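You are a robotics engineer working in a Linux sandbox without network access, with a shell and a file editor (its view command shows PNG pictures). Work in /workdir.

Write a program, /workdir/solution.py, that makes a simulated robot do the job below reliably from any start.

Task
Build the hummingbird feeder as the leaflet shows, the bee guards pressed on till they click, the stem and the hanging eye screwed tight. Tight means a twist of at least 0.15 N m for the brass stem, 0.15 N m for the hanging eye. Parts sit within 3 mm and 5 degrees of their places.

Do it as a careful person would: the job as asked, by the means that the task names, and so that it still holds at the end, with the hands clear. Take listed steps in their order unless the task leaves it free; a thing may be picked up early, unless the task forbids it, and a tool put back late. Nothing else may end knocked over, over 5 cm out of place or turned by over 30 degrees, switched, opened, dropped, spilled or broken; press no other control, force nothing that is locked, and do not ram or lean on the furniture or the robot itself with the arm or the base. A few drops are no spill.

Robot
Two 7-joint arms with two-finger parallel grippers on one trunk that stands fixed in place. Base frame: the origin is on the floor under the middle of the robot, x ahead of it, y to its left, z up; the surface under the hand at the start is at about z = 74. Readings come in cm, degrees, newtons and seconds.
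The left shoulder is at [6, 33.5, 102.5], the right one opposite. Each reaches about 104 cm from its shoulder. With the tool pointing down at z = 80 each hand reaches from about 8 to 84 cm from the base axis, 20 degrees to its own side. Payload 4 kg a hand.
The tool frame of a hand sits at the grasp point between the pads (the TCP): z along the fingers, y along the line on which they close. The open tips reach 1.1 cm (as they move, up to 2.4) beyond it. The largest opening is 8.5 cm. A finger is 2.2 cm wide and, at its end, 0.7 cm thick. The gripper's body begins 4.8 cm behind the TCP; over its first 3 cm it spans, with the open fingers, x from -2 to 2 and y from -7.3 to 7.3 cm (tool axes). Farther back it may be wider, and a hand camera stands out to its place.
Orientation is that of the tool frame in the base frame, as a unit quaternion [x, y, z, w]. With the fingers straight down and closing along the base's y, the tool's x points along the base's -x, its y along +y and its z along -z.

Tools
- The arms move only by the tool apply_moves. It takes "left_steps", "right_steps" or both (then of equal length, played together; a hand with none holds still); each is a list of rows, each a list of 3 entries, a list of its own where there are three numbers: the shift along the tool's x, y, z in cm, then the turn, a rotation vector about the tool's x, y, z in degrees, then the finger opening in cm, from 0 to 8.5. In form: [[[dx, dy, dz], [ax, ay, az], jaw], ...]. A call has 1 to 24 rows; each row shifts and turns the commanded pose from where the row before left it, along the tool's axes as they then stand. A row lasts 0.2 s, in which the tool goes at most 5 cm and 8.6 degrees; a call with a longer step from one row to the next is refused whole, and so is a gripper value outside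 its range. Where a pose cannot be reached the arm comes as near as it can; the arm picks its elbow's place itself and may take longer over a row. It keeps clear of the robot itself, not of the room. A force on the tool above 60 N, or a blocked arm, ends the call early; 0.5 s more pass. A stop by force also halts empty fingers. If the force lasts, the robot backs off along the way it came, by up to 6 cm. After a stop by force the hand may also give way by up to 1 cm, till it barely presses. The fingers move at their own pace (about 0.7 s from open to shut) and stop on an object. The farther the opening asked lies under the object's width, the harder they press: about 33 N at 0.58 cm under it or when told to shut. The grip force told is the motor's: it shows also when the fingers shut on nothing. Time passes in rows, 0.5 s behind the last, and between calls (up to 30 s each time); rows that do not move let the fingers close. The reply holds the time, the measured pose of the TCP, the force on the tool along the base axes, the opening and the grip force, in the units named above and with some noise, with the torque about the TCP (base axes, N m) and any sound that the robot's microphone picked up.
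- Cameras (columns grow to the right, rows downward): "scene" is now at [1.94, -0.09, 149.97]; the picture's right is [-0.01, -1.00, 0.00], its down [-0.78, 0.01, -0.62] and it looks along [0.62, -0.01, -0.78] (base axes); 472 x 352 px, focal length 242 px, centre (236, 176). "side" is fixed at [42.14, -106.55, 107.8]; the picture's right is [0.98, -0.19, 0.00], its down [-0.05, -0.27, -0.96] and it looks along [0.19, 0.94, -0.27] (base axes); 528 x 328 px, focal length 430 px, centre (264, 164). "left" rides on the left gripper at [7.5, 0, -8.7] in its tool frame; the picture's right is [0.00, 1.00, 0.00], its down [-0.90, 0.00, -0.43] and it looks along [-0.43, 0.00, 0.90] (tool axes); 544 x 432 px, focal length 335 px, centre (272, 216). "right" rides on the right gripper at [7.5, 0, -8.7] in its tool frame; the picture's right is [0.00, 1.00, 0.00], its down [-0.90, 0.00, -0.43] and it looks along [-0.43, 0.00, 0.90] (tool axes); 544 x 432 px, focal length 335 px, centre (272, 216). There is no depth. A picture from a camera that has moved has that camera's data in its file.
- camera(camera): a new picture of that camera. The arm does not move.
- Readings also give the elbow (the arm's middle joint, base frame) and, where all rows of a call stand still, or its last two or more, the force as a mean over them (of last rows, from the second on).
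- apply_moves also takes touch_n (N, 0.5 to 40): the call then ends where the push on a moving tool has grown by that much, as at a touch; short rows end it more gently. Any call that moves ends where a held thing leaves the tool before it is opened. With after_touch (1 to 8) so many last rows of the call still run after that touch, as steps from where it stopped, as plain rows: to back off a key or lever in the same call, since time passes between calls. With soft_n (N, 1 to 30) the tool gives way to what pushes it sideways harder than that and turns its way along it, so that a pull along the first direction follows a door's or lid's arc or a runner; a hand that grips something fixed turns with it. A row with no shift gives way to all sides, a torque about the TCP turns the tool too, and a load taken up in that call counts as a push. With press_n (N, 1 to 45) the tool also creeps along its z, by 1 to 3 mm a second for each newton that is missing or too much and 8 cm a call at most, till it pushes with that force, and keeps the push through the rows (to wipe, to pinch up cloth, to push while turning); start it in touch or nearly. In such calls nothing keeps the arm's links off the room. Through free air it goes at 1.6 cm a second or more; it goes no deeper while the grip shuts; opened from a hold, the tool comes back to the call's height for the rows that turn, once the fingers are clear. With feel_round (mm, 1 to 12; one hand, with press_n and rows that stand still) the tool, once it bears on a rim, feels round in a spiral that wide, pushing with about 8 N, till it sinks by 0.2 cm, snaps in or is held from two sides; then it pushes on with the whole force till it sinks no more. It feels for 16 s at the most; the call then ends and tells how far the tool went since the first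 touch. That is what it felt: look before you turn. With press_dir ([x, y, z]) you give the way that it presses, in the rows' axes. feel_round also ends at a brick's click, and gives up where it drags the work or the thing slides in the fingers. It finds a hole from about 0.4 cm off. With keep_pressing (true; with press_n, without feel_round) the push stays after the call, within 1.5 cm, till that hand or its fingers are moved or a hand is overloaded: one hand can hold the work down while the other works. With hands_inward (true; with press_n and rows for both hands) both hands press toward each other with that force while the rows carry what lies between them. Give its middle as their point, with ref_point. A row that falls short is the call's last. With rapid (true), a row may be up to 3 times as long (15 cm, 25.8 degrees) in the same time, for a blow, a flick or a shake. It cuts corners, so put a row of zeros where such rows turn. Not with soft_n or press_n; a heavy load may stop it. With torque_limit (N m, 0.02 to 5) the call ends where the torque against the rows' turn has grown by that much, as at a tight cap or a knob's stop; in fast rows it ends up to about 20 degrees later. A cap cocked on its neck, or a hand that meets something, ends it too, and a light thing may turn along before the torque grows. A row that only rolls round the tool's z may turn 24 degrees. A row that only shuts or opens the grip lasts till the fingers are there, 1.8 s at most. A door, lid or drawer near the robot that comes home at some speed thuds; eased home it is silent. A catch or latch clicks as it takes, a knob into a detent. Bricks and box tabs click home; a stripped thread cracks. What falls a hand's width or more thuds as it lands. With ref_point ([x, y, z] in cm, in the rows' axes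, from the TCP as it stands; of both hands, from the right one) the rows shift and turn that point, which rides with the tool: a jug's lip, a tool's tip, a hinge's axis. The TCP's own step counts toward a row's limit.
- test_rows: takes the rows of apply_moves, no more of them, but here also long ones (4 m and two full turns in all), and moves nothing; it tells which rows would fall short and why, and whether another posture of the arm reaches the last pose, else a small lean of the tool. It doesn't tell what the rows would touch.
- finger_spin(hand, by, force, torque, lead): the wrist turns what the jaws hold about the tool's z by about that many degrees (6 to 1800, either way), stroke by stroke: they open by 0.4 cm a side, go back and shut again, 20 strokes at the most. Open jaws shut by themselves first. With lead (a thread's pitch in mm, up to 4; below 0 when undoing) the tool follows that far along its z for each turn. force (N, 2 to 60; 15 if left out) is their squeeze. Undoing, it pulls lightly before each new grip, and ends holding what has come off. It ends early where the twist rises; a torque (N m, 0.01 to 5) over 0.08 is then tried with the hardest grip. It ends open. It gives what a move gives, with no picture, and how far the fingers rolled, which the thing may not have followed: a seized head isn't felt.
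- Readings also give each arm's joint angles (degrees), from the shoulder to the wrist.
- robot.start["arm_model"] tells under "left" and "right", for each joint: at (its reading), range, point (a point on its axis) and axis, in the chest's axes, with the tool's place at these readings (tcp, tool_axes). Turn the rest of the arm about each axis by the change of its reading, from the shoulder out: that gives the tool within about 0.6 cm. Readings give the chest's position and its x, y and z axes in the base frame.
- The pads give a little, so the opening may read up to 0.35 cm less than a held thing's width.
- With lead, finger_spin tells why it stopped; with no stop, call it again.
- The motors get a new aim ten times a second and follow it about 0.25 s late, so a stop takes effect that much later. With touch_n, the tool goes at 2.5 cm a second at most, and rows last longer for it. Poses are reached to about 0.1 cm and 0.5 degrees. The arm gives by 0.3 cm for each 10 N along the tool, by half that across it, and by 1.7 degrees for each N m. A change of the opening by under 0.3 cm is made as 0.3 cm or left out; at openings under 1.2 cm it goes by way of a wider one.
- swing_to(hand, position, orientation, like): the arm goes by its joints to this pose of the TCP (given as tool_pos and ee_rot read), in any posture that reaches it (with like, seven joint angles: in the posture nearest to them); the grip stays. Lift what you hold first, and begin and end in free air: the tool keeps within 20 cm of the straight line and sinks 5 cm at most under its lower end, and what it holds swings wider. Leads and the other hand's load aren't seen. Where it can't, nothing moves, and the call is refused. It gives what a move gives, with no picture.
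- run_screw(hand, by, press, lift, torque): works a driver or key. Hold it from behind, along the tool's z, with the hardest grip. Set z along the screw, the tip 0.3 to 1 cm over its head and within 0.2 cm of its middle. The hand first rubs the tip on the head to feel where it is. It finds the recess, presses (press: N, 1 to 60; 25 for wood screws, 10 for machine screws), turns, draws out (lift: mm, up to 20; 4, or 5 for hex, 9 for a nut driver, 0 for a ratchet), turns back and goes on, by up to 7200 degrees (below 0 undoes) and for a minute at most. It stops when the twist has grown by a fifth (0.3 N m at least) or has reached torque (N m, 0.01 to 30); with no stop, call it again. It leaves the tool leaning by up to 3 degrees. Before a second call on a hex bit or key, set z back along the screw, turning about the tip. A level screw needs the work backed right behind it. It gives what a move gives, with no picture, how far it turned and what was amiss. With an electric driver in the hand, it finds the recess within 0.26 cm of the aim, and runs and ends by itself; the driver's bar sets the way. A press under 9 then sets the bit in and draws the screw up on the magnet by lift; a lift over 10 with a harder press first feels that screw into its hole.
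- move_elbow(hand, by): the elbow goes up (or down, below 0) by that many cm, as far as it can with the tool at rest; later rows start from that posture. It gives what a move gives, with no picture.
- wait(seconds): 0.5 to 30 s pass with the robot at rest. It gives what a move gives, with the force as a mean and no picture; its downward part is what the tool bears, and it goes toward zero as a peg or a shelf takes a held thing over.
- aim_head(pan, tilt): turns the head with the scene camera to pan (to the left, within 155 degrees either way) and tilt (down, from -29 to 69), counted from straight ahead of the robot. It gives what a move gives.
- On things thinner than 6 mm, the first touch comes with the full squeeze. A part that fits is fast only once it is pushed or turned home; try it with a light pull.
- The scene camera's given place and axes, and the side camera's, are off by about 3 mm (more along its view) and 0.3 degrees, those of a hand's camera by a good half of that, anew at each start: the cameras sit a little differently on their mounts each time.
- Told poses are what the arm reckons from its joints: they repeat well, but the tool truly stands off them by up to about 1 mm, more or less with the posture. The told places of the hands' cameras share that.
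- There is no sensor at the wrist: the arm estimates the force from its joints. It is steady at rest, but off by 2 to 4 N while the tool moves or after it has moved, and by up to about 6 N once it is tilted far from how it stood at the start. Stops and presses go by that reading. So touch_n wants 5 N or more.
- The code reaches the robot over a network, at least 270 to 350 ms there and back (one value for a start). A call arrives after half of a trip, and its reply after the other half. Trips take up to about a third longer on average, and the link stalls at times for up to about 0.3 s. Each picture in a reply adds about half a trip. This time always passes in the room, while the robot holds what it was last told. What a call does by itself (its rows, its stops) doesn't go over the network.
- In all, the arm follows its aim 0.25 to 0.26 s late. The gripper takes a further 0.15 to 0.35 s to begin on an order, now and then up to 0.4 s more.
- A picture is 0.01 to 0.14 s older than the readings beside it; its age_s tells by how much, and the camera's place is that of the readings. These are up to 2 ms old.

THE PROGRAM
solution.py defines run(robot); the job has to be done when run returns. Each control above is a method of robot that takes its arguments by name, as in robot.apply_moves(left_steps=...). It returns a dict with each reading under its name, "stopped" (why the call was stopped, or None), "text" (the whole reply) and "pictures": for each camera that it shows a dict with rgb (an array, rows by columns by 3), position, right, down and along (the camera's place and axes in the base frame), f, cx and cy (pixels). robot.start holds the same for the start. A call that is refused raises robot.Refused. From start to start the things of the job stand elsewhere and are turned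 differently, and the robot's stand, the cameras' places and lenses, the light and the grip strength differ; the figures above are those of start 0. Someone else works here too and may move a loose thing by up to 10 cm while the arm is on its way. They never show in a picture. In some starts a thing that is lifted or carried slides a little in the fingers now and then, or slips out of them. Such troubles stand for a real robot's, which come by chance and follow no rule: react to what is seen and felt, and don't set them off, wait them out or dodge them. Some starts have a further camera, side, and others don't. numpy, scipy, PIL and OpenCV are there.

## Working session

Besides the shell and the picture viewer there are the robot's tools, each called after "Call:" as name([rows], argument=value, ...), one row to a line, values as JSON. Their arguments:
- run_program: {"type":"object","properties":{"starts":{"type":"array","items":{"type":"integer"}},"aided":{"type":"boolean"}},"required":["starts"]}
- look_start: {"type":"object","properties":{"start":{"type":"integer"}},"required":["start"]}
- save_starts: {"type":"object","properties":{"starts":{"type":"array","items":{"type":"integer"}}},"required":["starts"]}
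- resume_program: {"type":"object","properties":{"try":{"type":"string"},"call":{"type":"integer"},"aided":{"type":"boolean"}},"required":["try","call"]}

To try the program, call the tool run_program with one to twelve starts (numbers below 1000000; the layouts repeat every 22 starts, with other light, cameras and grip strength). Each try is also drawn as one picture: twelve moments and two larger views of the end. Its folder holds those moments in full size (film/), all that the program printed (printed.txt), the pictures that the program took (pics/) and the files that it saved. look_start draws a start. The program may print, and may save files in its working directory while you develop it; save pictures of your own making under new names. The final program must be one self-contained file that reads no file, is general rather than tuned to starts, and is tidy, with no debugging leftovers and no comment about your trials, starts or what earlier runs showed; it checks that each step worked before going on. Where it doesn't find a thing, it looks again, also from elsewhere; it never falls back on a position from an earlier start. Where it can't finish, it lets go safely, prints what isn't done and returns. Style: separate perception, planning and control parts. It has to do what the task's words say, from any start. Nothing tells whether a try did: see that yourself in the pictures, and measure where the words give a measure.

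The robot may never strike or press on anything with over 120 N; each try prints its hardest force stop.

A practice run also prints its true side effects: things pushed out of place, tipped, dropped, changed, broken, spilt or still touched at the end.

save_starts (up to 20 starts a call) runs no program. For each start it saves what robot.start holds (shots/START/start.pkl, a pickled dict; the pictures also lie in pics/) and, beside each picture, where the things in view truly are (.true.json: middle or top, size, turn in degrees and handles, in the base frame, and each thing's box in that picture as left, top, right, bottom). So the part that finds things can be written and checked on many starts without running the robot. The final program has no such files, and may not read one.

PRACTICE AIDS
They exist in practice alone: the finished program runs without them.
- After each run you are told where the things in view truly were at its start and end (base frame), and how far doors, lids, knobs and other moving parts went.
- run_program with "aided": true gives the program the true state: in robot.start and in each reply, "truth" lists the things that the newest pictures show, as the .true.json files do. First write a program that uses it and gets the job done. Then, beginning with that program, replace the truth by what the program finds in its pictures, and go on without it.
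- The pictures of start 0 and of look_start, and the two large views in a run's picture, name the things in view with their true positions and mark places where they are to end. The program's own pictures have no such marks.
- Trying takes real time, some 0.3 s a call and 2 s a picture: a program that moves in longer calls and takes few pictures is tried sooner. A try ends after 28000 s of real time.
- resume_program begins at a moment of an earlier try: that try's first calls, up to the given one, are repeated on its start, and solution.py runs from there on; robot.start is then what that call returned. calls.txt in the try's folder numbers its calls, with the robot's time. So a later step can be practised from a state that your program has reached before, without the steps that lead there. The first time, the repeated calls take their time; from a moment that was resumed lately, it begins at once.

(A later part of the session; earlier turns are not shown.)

```bash
cd /workdir; sed -n 1,430p src/b_perception.py
```

```text
# ======================================================================================
# Perception
# ======================================================================================

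COLOUR = {"dish": "pale", "ring": "red", "cover": "red", "moat": "red",
          "flower": "white", "guard": "gold", "stem": "gold", "eye": "gold"}
COUNT = {kind: 5 if kind in ("flower", "guard") else 1 for kind in COLOUR}
SPAN = {"dish": (11, 24), "ring": (13, 28), "cover": (11, 22), "moat": (4, 8),
        "flower": (2.2, 5), "guard": (1.1, 3.2), "stem": (2.4, 16), "eye": (2.4, 10)}
HOLES = {"flower": (1.2, 0.45, 0.9), "cover": (BOSS_TOP, 0.35, 0.8), "moat": (2.8, 0.35, 0.65)}
HOLLOWS = {"guard": (0.3, (0.6, 0.7)), "moat": (1.5, (2.2, 2.3, 2.4))}
PORT_DOT = (0.15, 0.33)
ROSETTE = 0.31
STEM_OVER_RED = [drum(1.3, 1.25, 1.4)] + SHAPES["stem"][1:]  # the nut's side mirrors the cover
SIDEWAYS_TILT = {"stem": 95.4, "eye": 103, "guard": 90, "moat": 90, "flower": 90}


def grow(mask, pixels):
    kernel = cv2.getStructuringElement(cv2.MORPH_ELLIPSE, (2 * pixels + 1,) * 2)
    return cv2.dilate(mask.astype(np.uint8), kernel) > 0


def sample(image, pixels, order=1):
    return ndimage.map_coordinates(image, [pixels[..., 1], pixels[..., 0]], order=order, mode="nearest")


def edge_distance(mask):
    """Pixels from the mask's edge, negative inside."""
    inside = mask.astype(np.uint8)
    return (cv2.distanceTransform(1 - inside, cv2.DIST_L2, 3).clip(0, 200)
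            - cv2.distanceTransform(inside, cv2.DIST_L2, 3).clip(0, 200) + inside - 0.5)


def peak_of(grid, values, radius):
    """The middle of the highest peak of values on a grid, and its height."""
    peak, best = values.max(), grid[np.unravel_index(values.argmax(), values.shape)]
    weights = np.maximum(values - peak + 0.3 * abs(peak) + 1e-6, 0) * (gap(grid, best) < radius)
    return (grid * weights[..., None]).sum(axis=(0, 1)) / weights.sum(), peak


def camera_pose(picture):
    pose = shift(picture["position"])
    pose[:3, :3] = np.transpose([picture["right"], picture["down"], picture["along"]])
    return pose


def chroma(rgb):
    """Logarithms of red and of blue over green."""
    log = np.log(rgb + 10)
    return log[..., 0] - log[..., 1], log[..., 2] - log[..., 1]


def table_colour(picture):
    rgb = picture["rgb"].astype(np.float32)
    red, blue = chroma(rgb)
    return np.median(rgb[(red + blue < -0.15) & (abs(red - blue) < 0.25) & (rgb[..., 1] > 50)], axis=0)


class View:
    """A picture from a hand's camera, sorted by colour, with the camera's corrected place."""

    def __init__(self, picture, tool, width, table, mount_error=(0, 0, 0)):
        self.tool = tool
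        self.axes = np.array([picture["right"], picture["down"], picture["along"]], float)
        self.eye = np.array(picture["position"], float) + tool[:3, :3] @ mount_error
        self.focal = picture["f"]
        self.centre = np.array([picture["cx"], picture["cy"]]) - 0.5
        self.rgb = cv2.GaussianBlur(picture["rgb"].astype(np.float32), (0, 0), 0.6)
        self.size = self.rgb.shape[:2]
        red, blue = chroma(self.rgb)
        table_red, table_blue = chroma(table)
        light = self.rgb.max(axis=2) / table.max()
        gold = (blue < table_blue - 0.18) & (red < -1.2 * blue)
        ruddy = (red > 0.3) & ~gold
        green = (red + blue < 0.55 * (table_red + table_blue)) & ~gold & (light > 0.2)
        white = ~(gold | ruddy | green) & (light > 0.3)
        self.masks = {"gold": gold, "red": ruddy, "white": white, "pale": white | gold,
                      "table": green, "dark": light < 0.55}
        self.hidden = grow(self.draw([box(*b) for b in finger_boxes(width)], tool), 2)

    def without(self, covered):
        """This view with further pixels counted as hidden."""
        view = copy.copy(self)
        view.hidden = self.hidden if covered is None else self.hidden | covered
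        return view

    def behind(self, part):
        """This view with what a part covers counted as hidden."""
        return self.without(grow(self.draw(part.shape, part.pose), 4))

    def crop(self, low, high):
        """The part of this view between two corners, and its window in the whole."""
        low, high = np.maximum(low, 0).astype(int), np.maximum(high, 0).astype(int)
        window = np.s_[low[1]:high[1], low[0]:high[0]]
        view = copy.copy(self)
        view.centre, view.rgb, view.hidden = self.centre - low, self.rgb[window], self.hidden[window]
        view.masks = {name: mask[window] for name, mask in self.masks.items()}
        view.size = view.hidden.shape
        return view, window

    def project(self, points):
        local = (np.asarray(points) - self.eye) @ self.axes.T
        return self.centre + self.focal * local[..., :2] / np.maximum(local[..., 2:], 0.5)

    def scale(self, point):
        """Pixels to the centimetre at a point."""
        return self.focal / np.linalg.norm(point - self.eye)

    def on_level(self, pixels, height):
        offsets = (np.asarray(pixels, float) - self.centre) / self.focal
        rays = offsets @ self.axes[:2] + self.axes[2]
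        return self.eye + rays * (height - self.eye[2]) / np.minimum(rays[..., 2:], -0.02)

    def clear(self, pixels):
        """Which of these pixels lie in the picture and are not covered."""
        inside = ((pixels > 1) & (pixels < np.array(self.size[::-1]) - 2)).all(axis=-1)
        return inside & ~sample(self.hidden, pixels, 0)

    def hulls(self, shape, pose):
        """For each piece of a shape, the corners on its outline: in the part's frame and as pixels."""
        points = np.vstack(shape)
        pixels = self.project(carry(pose, points)).astype(np.float32)
        ends = np.cumsum([0] + [len(piece) for piece in shape])
        for first, last in zip(ends, ends[1:]):
            order = first + cv2.convexHull(pixels[first:last], returnPoints=False)[:, 0]
            yield points[order], pixels[order]

    def draw(self, shape, pose):
        image = np.zeros(self.size, np.uint8)
        for _, pixels in self.hulls(shape, pose):
            cv2.fillConvexPoly(image, np.round(pixels * 16).astype(np.int32), 1, shift=4)
        return image > 0

    def outline(self, shape, pose):
        """Points of a shape, in its own frame, that make up the uncovered part of its silhouette here."""
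        starts, ends, lengths = [], [], []
        for corners, pixels in self.hulls(shape, pose):
            starts.append(corners)
            ends.append(np.roll(corners, -1, axis=0))
            lengths.append(np.linalg.norm(np.roll(pixels, -1, axis=0) - pixels, axis=1))
        starts, ends = np.vstack(starts), np.vstack(ends)
        walked = np.r_[0, np.cumsum(np.minimum(np.concatenate(lengths), 300))]
        edge, share = np.divmod(np.interp(np.arange(0.01, walked[-1], 1.5), walked, np.arange(len(walked))), 1)
        edge = edge.astype(int)
        points = starts[edge] + share[:, None] * (ends[edge] - starts[edge])
        inner = ~grow(~self.draw(shape, pose), 1)
        pixels = self.project(carry(pose, points))
        return points[self.clear(pixels) & ~sample(inner, pixels, 0)]

    def share_seen(self, shape, pose):
        return self.clear(self.project(carry(pose, np.vstack(shape)))).mean()

    def overlap(self, shape, pose, mask):
        drawn = self.draw(shape, pose) & ~self.hidden
        return (drawn & mask).sum() / max(1, (drawn | mask & ~self.hidden).sum())

    def fit(self, shape, pose, mask, *freedom, **options):
        return fit_shape([(self, mask)], shape, pose, *freedom, **options)

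    def level_patch(self, image, point, reach, pitch):
        """A level square about a point: its grid, the image's values there, and which of them count."""
        steps = np.arange(-round(reach / pitch), round(reach / pitch) + 1) * pitch
        grid = point + steps[:, None, None] * X + steps[None, :, None] * Y
        pixels = self.project(grid).astype(np.float32)
        values = cv2.remap(image.astype(np.float32), pixels, None, cv2.INTER_LINEAR, borderMode=cv2.BORDER_REPLICATE)
        return grid, values, self.clear(pixels)

    def spot_contrast(self, point, radius, rim, reach):
        """How much darker than its rim a level disc is, for every place about a point."""
        pitch = 0.04
        grid, colours, clear = self.level_patch(self.rgb, point, reach + rim, pitch)
        near = np.arange(-round(rim / pitch), round(rim / pitch) + 1) * pitch
        distance, bearing = np.hypot(near[:, None], near), np.arctan2(near[:, None], near)

        def mean(kernel):
            return cv2.filter2D(np.log(colours + 15), -1, kernel / kernel.sum())

        band = (distance > radius + pitch) & (distance <= rim)
        sides = np.array([mean(band & (np.cos(bearing - angle) > 0.7)) for angle in np.arange(6) * np.pi / 3])
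        contrast = ((sides.min(axis=0) + sides.mean(axis=0)) / 2 - mean(distance <= radius)).max(axis=2)
        return grid, np.where(clear & (gap(grid, point) <= reach), contrast, -1)

    def dark_spot(self, point, radius, rim, reach):
        """The middle of the darkest level disc near a point, and its contrast."""
        return peak_of(*self.spot_contrast(point, radius, rim, reach), radius)

    def rosette(self, point, reach):
        """The middle of a level pattern of six dots round a seventh near a point, and its contrast."""
        pitch = 0.03
        grid, shade, clear = self.level_patch(np.log(self.rgb[..., 0] + 15), point, reach + 0.6, pitch)
        dots = cv2.GaussianBlur(shade, (0, 0), 0.13 / pitch) - cv2.GaussianBlur(shade, (0, 0), 0.04 / pitch)
        contrast = np.full(dots.shape, -1.0)
        for spin in range(0, 60, 10):
            offsets = [0 * X] + [ROSETTE / pitch * heading(spin + 60 * k) for k in range(6)]
            seven = np.array([np.roll(dots, -np.round(offset[:2]).astype(int), (0, 1)) for offset in offsets])
            contrast = np.maximum(contrast, (seven.mean(axis=0) + seven.min(axis=0)) / 2)
        return peak_of(grid, np.where(clear & (gap(grid, point) <= reach), contrast, -1), 0.12)

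    def share(self, colour, points):
        """The share of these points that shows a colour; None where most of them are hidden."""
        pixels = self.project(points)
        clear = self.clear(pixels)
        return sample(self.masks[colour], pixels[clear], 0).mean() if clear.mean() > 0.5 else None


def fit_shape(sights, shape, pose, shifts=(X, Y), turns=(), reach=4.0, pivot=(0, 0, 0)):
    """Moves a shape along and about the given axes till its silhouettes lie on the edges of (view, mask) pairs.

    Returns the pose and how well the silhouettes have found edges, from 0 to 1.
    """
    views, distances = [view for view, _ in sights], [edge_distance(mask) for _, mask in sights]
    shifts = np.reshape(shifts, (-1, 3))
    still = np.zeros(len(shifts) + len(turns))

    def moved(amounts):
        result = pose
        for axis, amount in zip(turns, amounts[len(shifts):]):
            result = turn(axis, 15 * amount, carry(pose, pivot)) @ result
        return shift(amounts[:len(shifts)] @ shifts) @ result

    def misses(amounts):
        now = moved(amounts)
        return np.concatenate([sample(distance, view.project(carry(now, points)))
                               for view, distance, points in zip(views, distances, outlines)]).astype(float)

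    def slopes(amounts):
        steps = 0.02 * np.eye(len(amounts))
        return np.array([misses(amounts + step) - misses(amounts - step) for step in steps]).T / 0.04

    for scale in (reach, max(1.5, reach / 3), 0.8):
        outlines = [view.outline(shape, pose) for view in views]
        if sum(map(len, outlines)) < 8:
            return pose, 0.0
        best = least_squares(misses, still, slopes, loss="cauchy", f_scale=scale, max_nfev=15, ftol=1e-3)
        pose = moved(best.x)
    return pose, 1 - np.mean(np.minimum(abs(best.fun) / max(3, 0.25 * views[0].scale(place_of(pose))), 1))


def mount_error(view, width):
    """How far the camera sits off its told place, judged by the open fingertips (tool axes)."""
    side, end = width / 2, finger_end(width)
    profile = [(1.07, end - 3.75)] + [(0.52 + 0.55 * x, end - 0.55 + 0.55 * z)
                                      for x, z, _ in map(heading, (0, 30, 60, 90))]
    pads = [np.vstack([box([-x, x], [sign * side, sign * (side + 0.7)], [z]) for x, z in profile])
            for sign in (1, -1)]
    column, row = view.project(carry(view.tool, [1.1, side + 0.75, end]))
    rows, columns = np.indices(view.size)
    tips = copy.copy(view)
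    tips.hidden = (rows > row + 100) | (rows > row + 12) & (abs(columns - view.centre[0]) > column - view.centre[0])
    dark = view.masks["dark"] & ~view.masks["red"] & ~view.masks["gold"]
    pose, quality = tips.fit(pads, view.tool, dark, (X, Y, Z), reach=8)
    return -place_of(inverse(view.tool) @ pose), quality


@dataclass(eq=False)
class Part:
    kind: str
    pose: np.ndarray
    quality: float = 1.0
    detail: float = 0.0

    @property
    def shape(self):
        return SHAPES[self.kind]

    @property
    def points(self):
        return carry(self.pose, CLOUD[self.kind])

    @property
    def middle(self):
        return carry(self.pose, HEIGHT[self.kind] / 2 * Z)

    @property
    def bottom(self):
        return self.points[:, 2].min()

    @property
    def standing(self):
        return self.kind in BIG or tilt_of(self.pose) < 25

    @property
    def inverted(self):
        return self.kind in (*HOLLOWS, "flower") and tilt_of(self.pose) > 155


def resting(kind, place, tilt=0, direction=0, level=TABLE):
    """The pose of a part that rests with its middle over a place and its axis tipped toward a direction."""
    pose = turn(Z, direction) @ turn(Y, tilt) @ shift(-HEIGHT[kind] / 2 * Z)
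    return shift([place[0], place[1], level - carry(pose, np.vstack(SHAPES[kind]))[:, 2].min()]) @ pose


def attitudes(kind):
    """The (tilt, direction) pairs to try for a loose part."""
    spins = {"eye": (0, 45, 90, 135), "flower": (0, 24, 48)}.get(kind, (0,))
    tipped = range(0, 360, 20) if kind in SIDEWAYS_TILT else ()
    return [(0, spin) for spin in spins] + [(SIDEWAYS_TILT[kind], direction) for direction in tipped]


def find_ring(view, guess, reach=14):
    """The perch ring within some reach of a guessed pose, at that height and turned as its spokes are."""
    pitch = 0.15
    grid, red, clear = view.level_patch(view.masks["red"], carry(guess, PERCH_HEIGHT * Z), reach + 12, pitch)
    near = np.arange(-76, 77) * pitch
    off = np.hypot(near[:, None], near) - PERCH_RADIUS
    kernel = (abs(off) < 0.3) - 0.6 * (abs(abs(off) - 0.8) < 0.3)
    votes = cv2.filter2D(red * clear, -1, kernel.astype(np.float32)) * (gap(grid, place_of(guess)) < reach)
    pose = upright(grid[np.unravel_index(votes.argmax(), votes.shape)], guess[2, 3], azimuth(guess[:3, 0]))
    pose, quality = view.fit(PERCH, pose, view.masks["red"], reach=2)
    spins = np.arange(-36, 36, 1.0)
    spokes = [[radius * heading(spin + 72 * k) + 1.2 * Z for k in range(5) for radius in (8.9, 9.15, 9.4)]
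              for spin in spins]
    pixels = view.project(carry(pose, spokes))
    clear = view.clear(pixels)
    score = (clear * (sample(view.masks["red"], pixels, 0) - 0.4)).sum(axis=1)
    spin = spins[np.argmax(ndimage.gaussian_filter1d(score, 1.5, mode="wrap"))] if score.max() > 1 else 0
    return Part("ring", pose @ turn(Z, spin), quality * (view.share_seen(PERCH, pose) > 0.2))


def settle(view, kind, pose, mask, reach=4.0):
    """Fits a resting part to a blob."""
    shape = SHAPES[kind]
    if kind == "ring":
        pose, reach = find_ring(view, pose, 6).pose, 2
    round_one = kind in ("dish", "cover", "stem", "guard", "moat") and tilt_of(pose) < 25
    pose, quality = view.fit(shape, pose, mask, turns=() if round_one else (Z,), reach=reach,
                             pivot=HEIGHT[kind] / 2 * Z)
    explained = grow(view.draw(shape, pose), 1 + int(view.scale(place_of(pose)) / 12))
    return Part(kind, pose, quality * explained[mask].mean())


def by_its_mark(view, part):
    """The pose of a standing part by the hole or the dots in its top; None if they aren't seen."""
    top = carry(part.pose, HEIGHT[part.kind] * Z)
    if part.kind == "guard":
        mark, contrast = view.rosette(top, 0.7)
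    else:
        top = carry(part.pose, HOLES[part.kind][0] * Z)
        mark, contrast = view.dark_spot(top, *HOLES[part.kind][1:], 0.9)
    return shift(mark - top) @ part.pose if contrast > (0.085 if part.kind == "guard" else 0.13) else None


def hollowness(view, part):
    """How many times brighter than its inside the rim of a standing guard or moat is."""
    inside, rims = HOLLOWS[part.kind]
    shades = [np.median(sample(view.rgb[..., 0], view.project(carry(part.pose, circle(radius, HEIGHT[part.kind] - 0.15)))))
              for radius in (inside, *rims)]
    return max(shades[1:]) / (shades[0] + 1)


def sharpen(view, part):
    """Corrects the pose of a part by its clearest feature, and rates it lower where that is missing."""
    if part.kind in HOLLOWS and part.standing and (hollowness(view, part) > 1.35) == (part.kind == "guard"):
        return Part(part.kind, resting(part.kind, part.middle, 180), part.quality + 0.1 * (part.kind == "guard"))
    if part.kind in ON_PORT and part.standing:
        pose = by_its_mark(view, part)
        if pose is not None:
            return Part(part.kind, pose, part.quality + 0.15)
        return Part(part.kind, part.pose, part.quality * (0.75 if view.scale(part.middle) > 16 else 1))
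    if part.kind == "dish" and view.share_seen(ROD, part.pose) == 1:
        pose, quality = view.fit(ROD, part.pose, view.masks["gold"])
        if quality > 0.55 and gap(place_of(pose), place_of(part.pose)) < 1.5:
            return Part(part.kind, pose, max(part.quality, 0.7))
    return Part(part.kind, part.pose, part.quality * (0.6 if part.kind == "dish" else 1))


def identify(view, blob, kinds):
    """The part, of one of these kinds, that best explains a blob."""
    pixels = np.argwhere(blob)[:, ::-1]
    spots = view.on_level(cv2.convexHull(pixels)[:, 0], TABLE + 1)
    span = 2 * cv2.minEnclosingCircle(spots[:, :2].astype(np.float32))[1]
    middle = (pixels.min(axis=0) + pixels.max(axis=0)) / 2
    guesses = []
    for kind in (kind for kind in kinds if SPAN[kind][0] < span < SPAN[kind][1]):
        poses = []
        for tilt, direction in attitudes(kind):
            height = Part(kind, resting(kind, (0, 0), tilt, direction)).middle[2]
            place = view.on_level(middle, height) if span < 11 else (spots.min(axis=0) + spots.max(axis=0)) / 2
            poses.append(resting(kind, place, tilt, direction))
        poses.sort(key=lambda pose: -view.overlap(SHAPES[kind], pose, blob))
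        tries = [pose for pose in poses if tilt_of(pose) < 25][:1] + [pose for pose in poses if tilt_of(pose) > 25][:2]
        guesses += [sharpen(view, settle(view, kind, pose, blob, max(4, np.ptp(pixels) / 20))) for pose in tries]
    lead = 0.04 if view.scale(spots[0]) > 13 else 0.2
    return max(guesses, default=None, key=lambda part: part.quality + lead * (
        (part.standing or part.inverted) != (part.kind in THREAD_TRAVEL)))


def find_parts(view, covered=None):
    """The loose parts that lie on the table in this view."""
    view = view.without(covered)
    found = []
    for colour in ("red", "pale", "white", "gold"):
        mask = (view.masks[colour] & ~view.hidden).astype(np.uint8)
        if colour in ("pale", "white"):
            mask = cv2.morphologyEx(mask, cv2.MORPH_OPEN, np.ones((3, 3), np.uint8))
        count, labels, stats, middles = cv2.connectedComponentsWithStats(grow(mask, 1).astype(np.uint8))
        labels *= mask
        steep = gap(view.on_level(middles, TABLE), view.eye) < 1.7 * (view.eye[2] - TABLE)
        for label in (label for label in range(1, count) if stats[label, 4] > 70 and steep[label]):
            corner, extent = stats[label, :2], stats[label, 2:4]
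            near, window = view.crop(corner - 12 - extent // 3, corner + extent + 12 + extent // 3)
            blob = labels[window] == label
            if colour in ("pale", "white"):
                blob = ndimage.binary_fill_holes(blob)
            rim = grow(blob, 4) & ~grow(blob, 2) & ~near.hidden
            if near.masks["table"][rim].sum() <= 0.6 * rim.sum():
                continue
            part = identify(near, blob, [kind for kind in COLOUR if COLOUR[kind] == colour])
            if part and part.quality > 0.5:
                seen = view.share_seen(part.shape, part.pose)
                if seen > (0.55 if part.kind in BIG else 0.9):
                    part.quality *= seen
                    found.append(part)
    return found


def measure_held(view, part):
    """The pose of a part between the fingers, free to have shifted on the level; None if it isn't made out."""
    if part.kind in (*HOLES, "guard") and part.standing:
        return by_its_mark(view, part)
    shapes = {"dish": [ROD], "stem": [part.shape, STEM_OVER_RED]}.get(part.kind, [part.shape])
    mask = view.masks["gold" if part.kind == "dish" else COLOUR[part.kind]]
    guess = find_ring(view, part.pose, 2).pose if part.kind == "ring" else part.pose
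    pose, quality = max((view.fit(shape, guess, mask, reach=6) for shape in shapes), key=lambda fit: fit[1])
    return pose if quality > 0.4 else None


def has_slid(view, part):
```

```bash
cd /workdir; sed -n 430,720p src/b_perception.py
```

```text
def has_slid(view, part):
    """Whether a held part has moved in the fingers; one that sinks seems to come toward the camera."""
    pose = measure_held(view, part)
    if pose is None:
        return True
    moved = place_of(pose) - place_of(part.pose)
    return moved @ view.tool[:3, 0] > 0.22 or np.linalg.norm(moved) > 0.55


class Feeder:
    """What has been built so far: where it stands and how it is turned (port 0 lies on its x)."""

    def __init__(self, place):
        self.pose = upright(place, TABLE)
        self.fitted = {"dish": np.eye(4)}
        self.ports = [0] * 5

    @property
    def place(self):
        return place_of(self.pose)

    def seat(self, kind, port=None):
        offset = 0 * X if port is None else PORT_RADIUS * heading(72 * port)
        return self.pose @ shift(offset + SEAT[kind] * Z)

    def part(self, kind):
        return Part(kind, self.pose @ self.fitted[kind])

    def add(self, kind, pose=None, port=None):
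        """Enters a part on its seat, turned as in the given pose."""
        if port is None:
            spin = 0 if pose is None else azimuth(pose[:3, 0]) - azimuth(self.pose[:3, 0])
            self.fitted[kind] = shift(SEAT[kind] * Z) @ turn(Z, spin * (kind != "cover"))
        else:
            self.ports[port] += 1

    def drop(self, kind, port):
        if port is None:
            del self.fitted[kind]
        else:
            self.ports[port] -= 1

    def count(self, kind):
        return sum(part.kind == kind for part in self.parts())

    def free_ports(self, kind):
        if kind not in ON_PORT:
            return [None]
        return [port for port, count in enumerate(self.ports) if count == ON_PORT.index(kind)]

    def marks(self, port):
        """The points that have to be seen to find a port or the axis."""
        if port is None:
            return carry(self.pose, np.vstack(self.brass()))
        return carry(self.seat("cover", port), circle(0.6, PORT_TOP))

    def parts(self):
        return [self.part(kind) for kind in self.fitted] + [
            Part(kind, self.seat(kind, port)) for port, count in enumerate(self.ports) for kind in ON_PORT[:count]]

    def silhouette(self, view):
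        shapes = [carry(part.pose, piece) for part in self.parts() if part.kind != "ring" for piece in part.shape]
        if "ring" in self.fitted:
            shapes.append(carry(self.pose, drum(PERCH_RADIUS + 0.3, 2.5, 3.1)))
        return grow(view.draw(shapes, np.eye(4)), 4)

    def correct(self, pose):
        """Takes a better pose of the dish and the cover, with the ring left where it was seen."""
        if "ring" in self.fitted:
            self.fitted["ring"] = inverse(pose) @ self.part("ring").pose
        self.pose = pose

    def follow(self, view):
        """Finds the feeder again: by the perch ring once that is on, and then by the brass on its axis."""
        if "ring" in self.fitted:
            ring = find_ring(view, self.part("ring").pose)
            if ring.quality < 0.45:
                return self.centre_on_brass(view, 1.0)
            self.pose = ring.pose @ inverse(self.fitted["ring"])
            self.centre_on_brass(view, 0.35)
            return True
        if self.centre_on_brass(view, 1.0):
            return True
        for dish in (part for part in find_parts(view) if part.kind == "dish"):
            self.pose = upright(place_of(dish.pose), TABLE)
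            return self.centre_on_brass(view, 1.5)
        return False

    def brass(self):
        """The shape of the thread that stands out on top, in the feeder's frame."""
        top = max(self.fitted, key=lambda kind: self.fitted[kind][2, 3])
        if top == "stem":
            return [carry(self.fitted[top], piece) for piece in SHAPES[top][2:]]
        if top == "moat":
            return [drum(0.25, SEAT["eye"], ENTRY["eye"])]
        return [drum(0.25, SEAT["stem"], ENTRY["stem"])] if top == "cover" else ROD

    def centre_on_brass(self, view, limit):
        if "eye" in self.fitted or view.share_seen(self.brass(), self.pose) < 0.95:
            return False
        pose, quality = view.fit(self.brass(), self.pose, view.masks["gold"], reach=6)
        if quality < 0.55 or gap(place_of(pose), self.place) > limit:
            return False
        self.correct(pose)
        return True

    def find_ports(self, view):
        """Turns the feeder's frame to the ports, by their dots or their guards; tells whether they were seen."""
        spins = azimuth(self.pose[:3, 0]) + np.arange(-36, 36, 0.5)
        spots = self.place + [[PORT_RADIUS * heading(spin + 72 * port) for port in range(5)] for spin in spins]
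        grid, contrast = view.spot_contrast(self.place + (SEAT["cover"] + PORT_TOP) * Z, *PORT_DOT, PORT_RADIUS + 0.4)
        cells = (spots - grid[0, 0]) / (grid[1, 1] - grid[0, 0] + Z)
        dots = sample(ndimage.gaussian_filter(ndimage.maximum_filter(contrast.clip(0), 7), 2), cells[..., 1::-1])
        pixels = view.project(spots[:, :, None] + circle(0.7, SEAT["guard"] + 0.8))
        guards = (sample(view.masks["gold"], pixels, 0) & view.clear(pixels)).mean(axis=2) / 3
        score = np.sort(np.where(np.equal(self.ports, 2), guards, dots), axis=1)[:, 2:].mean(axis=1)
        score = ndimage.gaussian_filter1d(score, 3, mode="wrap")
        if score.max() > 0.1:
            self.correct(upright(self.place, TABLE, spins[score.argmax()]))
        return score.max() > 0.1

    def find_eye(self, view):
        """Sees which way the eye's ring faces; tells whether it was seen."""
        guesses = [self.seat("eye") @ turn(Z, spin) for spin in range(0, 180, 30)]
        fits = [view.fit(SHAPES["eye"][1:], pose, view.masks["gold"], (Z,), (Z,)) for pose in guesses]
        pose, quality = max(fits, key=lambda fit: fit[1])
        self.add("eye", pose)
        return quality > 0.45

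    def port_place(self, view, port):
        """Where a port's dot is seen, or else where it should be."""
        top = self.seat("cover", port)[:3, 3] + PORT_TOP * Z
        dot, contrast = view.dark_spot(top, *PORT_DOT, 0.4)
        return dot if contrast > 0.12 else top

    def port_shows(self, view, port):
        """How many parts a port is seen to bear; None where it is hidden."""
        tall = [carry(part.pose, piece) for part in self.parts() if part.kind in ("stem", "moat", "eye")
                for piece in part.shape]
        view = view.without(grow(view.draw(tall, np.eye(4)), 2) if tall else None)
        gold = view.share("gold", carry(self.seat("guard", port), circle(0.6, 1.3)))
        white = view.share("white", carry(self.seat("flower", port), circle(1.2, 1.2)))
        if gold is None or white is None:
            return None
        return 2 if gold > 0.7 else int(white > 0.6)

    def shows(self, view, kind, port):
        """Whether a part is seen on its seat."""
        if kind == "ring":
            ring = find_ring(view, self.part("ring").pose, 3)
            if not self.centre_on_brass(view, 1.5) or ring.quality < 0.6 or gap(ring.middle, self.place) > 0.3:
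                return False
            self.fitted["ring"] = inverse(self.pose) @ ring.pose
            return True
        if not self.follow(view):
            return False
        if port is not None:
            return self.port_shows(view, port) == self.ports[port]
        if kind == "moat":
            return (view.share("red", carry(self.seat("moat"), circle(0.65, 0.1))) or 0) > 0.75
        if kind == "stem":
            return self.centre_on_brass(view, 0.6)
        return self.find_ports(view) if kind == "cover" else self.find_eye(view)


class Scene:
    """What is known of the table top: the loose parts, the feeder, and the other things on it."""

    CELLS = np.stack(np.meshgrid(np.arange(15.0, 116), np.arange(-85.0, 86), [TABLE], indexing="ij"), -1)[:, :, 0]

    def __init__(self):
        self.loose = []
        self.feeder = None
        self.viewed = np.zeros(self.CELLS.shape[:2], bool)
        self.bare = self.viewed.copy()
        self.room = np.zeros(self.CELLS.shape[:2])
        self.foreign = np.zeros((0, 3))

    def known(self, kind):
        return [part for part in self.loose if part.kind == kind]

    def needed(self, kind):
        return COUNT[kind] - (self.feeder.count(kind) if self.feeder else 0)

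    def missing(self, kind):
        """Whether a part of this kind is neither fitted nor known to lie somewhere."""
        return len(self.known(kind)) < self.needed(kind)

    def likeliest(self, kind):
        """The best seen parts of a kind, as many as are still needed."""
        return sorted(self.known(kind), key=lambda part: -part.quality)[:self.needed(kind)]

    def remove(self, part):
        self.loose = [old for old in self.loose if old.kind != part.kind or gap(old.middle, part.middle) > 1.5]

    def note(self, view):
        """Brings the loose parts up to date with a view, and gives those seen in it."""
        if self.feeder:
            view = view.without(self.feeder.silhouette(view))
        self.loose = [part for part in self.loose if (view.share("table", part.points) or 0) < 0.9]
        seen = find_parts(view)
        for part in seen:
            part.detail = part.quality * view.scale(part.middle)
            same = [old for old in self.loose if gap(old.middle, part.middle) < (6 if old.kind == part.kind in BIG else 1.5)]
            if not any(old.detail > part.detail and gap(old.middle, part.middle) < 1 for old in same):
                self.loose = [old for old in self.loose if old not in same] + [part]
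        return seen

    def chart(self, view):
        pixels = view.project(self.CELLS)
        clear = view.clear(pixels)
        self.viewed |= clear
        self.bare |= clear & sample(view.masks["table"], pixels, 0)

    def finish_chart(self):
        """Works out the free table top; what stands on it and is no part counts as tall."""
        top = self.bare.copy()
        for part in self.loose:
            top |= gap(self.CELLS, part.middle) < RADIUS[part.kind] + 2
        labels, _ = ndimage.label(ndimage.binary_opening(top))
        top = ndimage.binary_fill_holes(labels == np.bincount(labels[labels > 0]).argmax())
        hull = cv2.convexHull(cv2.findNonZero(top.astype(np.uint8)))
        within = cv2.fillConvexPoly(np.zeros(top.shape, np.uint8), hull, 1) > 0
        foreign = ndimage.binary_opening(within & self.viewed & ~top, np.ones((3, 3)))
        edge = self.CELLS[foreign & ~ndimage.binary_erosion(foreign)]
        self.foreign = (edge + np.arange(1, 34, 2)[:, None, None] * Z).reshape(-1, 3)
        self.room = ndimage.distance_transform_edt(np.pad(top, 1))[1:-1, 1:-1]

    def relief(self, view, colour):
        """For each pixel, the top of the known piece that covers it, and whether that piece may show the colour."""
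        parts = self.feeder.parts() + [part for part in self.loose if gap(part.middle, self.feeder.place) < 28]
        pieces = [(carry(part.pose, piece), COLOUR[part.kind]) for part in parts for piece in part.shape]
        tops, alike = np.zeros(view.size), np.zeros(view.size, bool)
        for piece, own in sorted(pieces, key=lambda pair: pair[0][:, 2].max()):
            covered = view.draw([piece], np.eye(4))
            tops[covered] = piece[:, 2].max()
            alike[covered] = own in (colour, "gold") or own == "pale" and colour != "red"
        return tops, grow(alike, 3)

    def obstacles(self, but=()):
        """Points of everything on the table, but for the given loose parts and kinds of fitted parts."""
        parts = [part for part in self.loose if part not in but]
        parts += [part for part in (self.feeder.parts() if self.feeder else []) if part.kind not in but]
        return np.vstack([self.foreign] + [part.points for part in parts])


def carve(views, masks, reliefs, place):
    """The largest lump of space about the feeder that shows in two of the masks and is not seen to be empty."""
    across, up = np.arange(-18, 18, 0.3), np.arange(0.3, 18, 0.3)
    cells = place + np.stack(np.meshgrid(across, across, up, indexing="ij"), -1)
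    votes, empty = np.zeros(cells.shape[:3], int), gap(cells, place) > np.where(up < 10, 18, 5)
    for view, mask, (tops, alike) in zip(views, masks, reliefs):
        pixels = view.project(cells)
        exposed = view.clear(pixels) & ~sample(alike, pixels, 0) & (sample(tops, pixels, 0) < cells[..., 2])
        shown = sample(grow(mask, 2), pixels, 0)
        votes += exposed & shown
        empty |= exposed & ~shown
    labels, count = ndimage.label((votes >= 2) & ~empty)
    weights = ndimage.sum_labels(np.maximum(votes - 1.7, 0), labels, np.arange(count + 1)) * (np.arange(count + 1) > 0)
    return cells[labels == weights.argmax()] if weights.max() > 30 else None


def find_stray(scene, views, kind):
    """A part that has come down on or beside the feeder, by views from several sides; None if there is none."""
    shape, core = SHAPES[kind], CLOUD[kind].mean(axis=0)
    reliefs = [scene.relief(view, COLOUR[kind]) for view in views]
    masks = [ndimage.binary_opening(view.masks[COLOUR[kind]] & ~alike & ~view.hidden)
             for view, (_, alike) in zip(views, reliefs)]
    lump = carve(views, masks, reliefs, scene.feeder.place)
    if lump is None:
        return None
    centre = lump.mean(axis=0)
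    sights = [(view.without(grow(alike | (tops > centre[2] + 0.3), 2)), mask & grow(view.draw([lump], np.eye(4)), 4))
              for view, mask, (tops, alike) in zip(views, masks, reliefs)]

    def agreement(pose):
        return np.mean([view.overlap(shape, pose, mask) for view, mask in sights])

    poses = [shift(centre) @ turn(Z, direction) @ turn(Y, tilt) @ shift(-core) for tilt, direction in attitudes(kind)]
    poses = poses[:1] + sorted(poses[1:], key=agreement)[-3:]
    fits = [fit_shape(sights, shape, pose, (X, Y, Z), (X, Y, Z), 3 * RADIUS[kind], core) for pose in poses]
    pose, quality = max(fits, key=lambda fit: fit[1] + agreement(fit[0]))
    stray = Part(kind, pose, quality)
    on_cover = "cover" in scene.feeder.fitted and gap(stray.points, scene.feeder.place).max() < 8.5
    support = TABLE + on_cover * (SEAT["cover"] + PLATE_TOP)
    if stray.bottom < support + 0.5:
        stray.pose = shift((support - stray.bottom) * Z) @ pose
    return stray if quality > 0.35 else None
```

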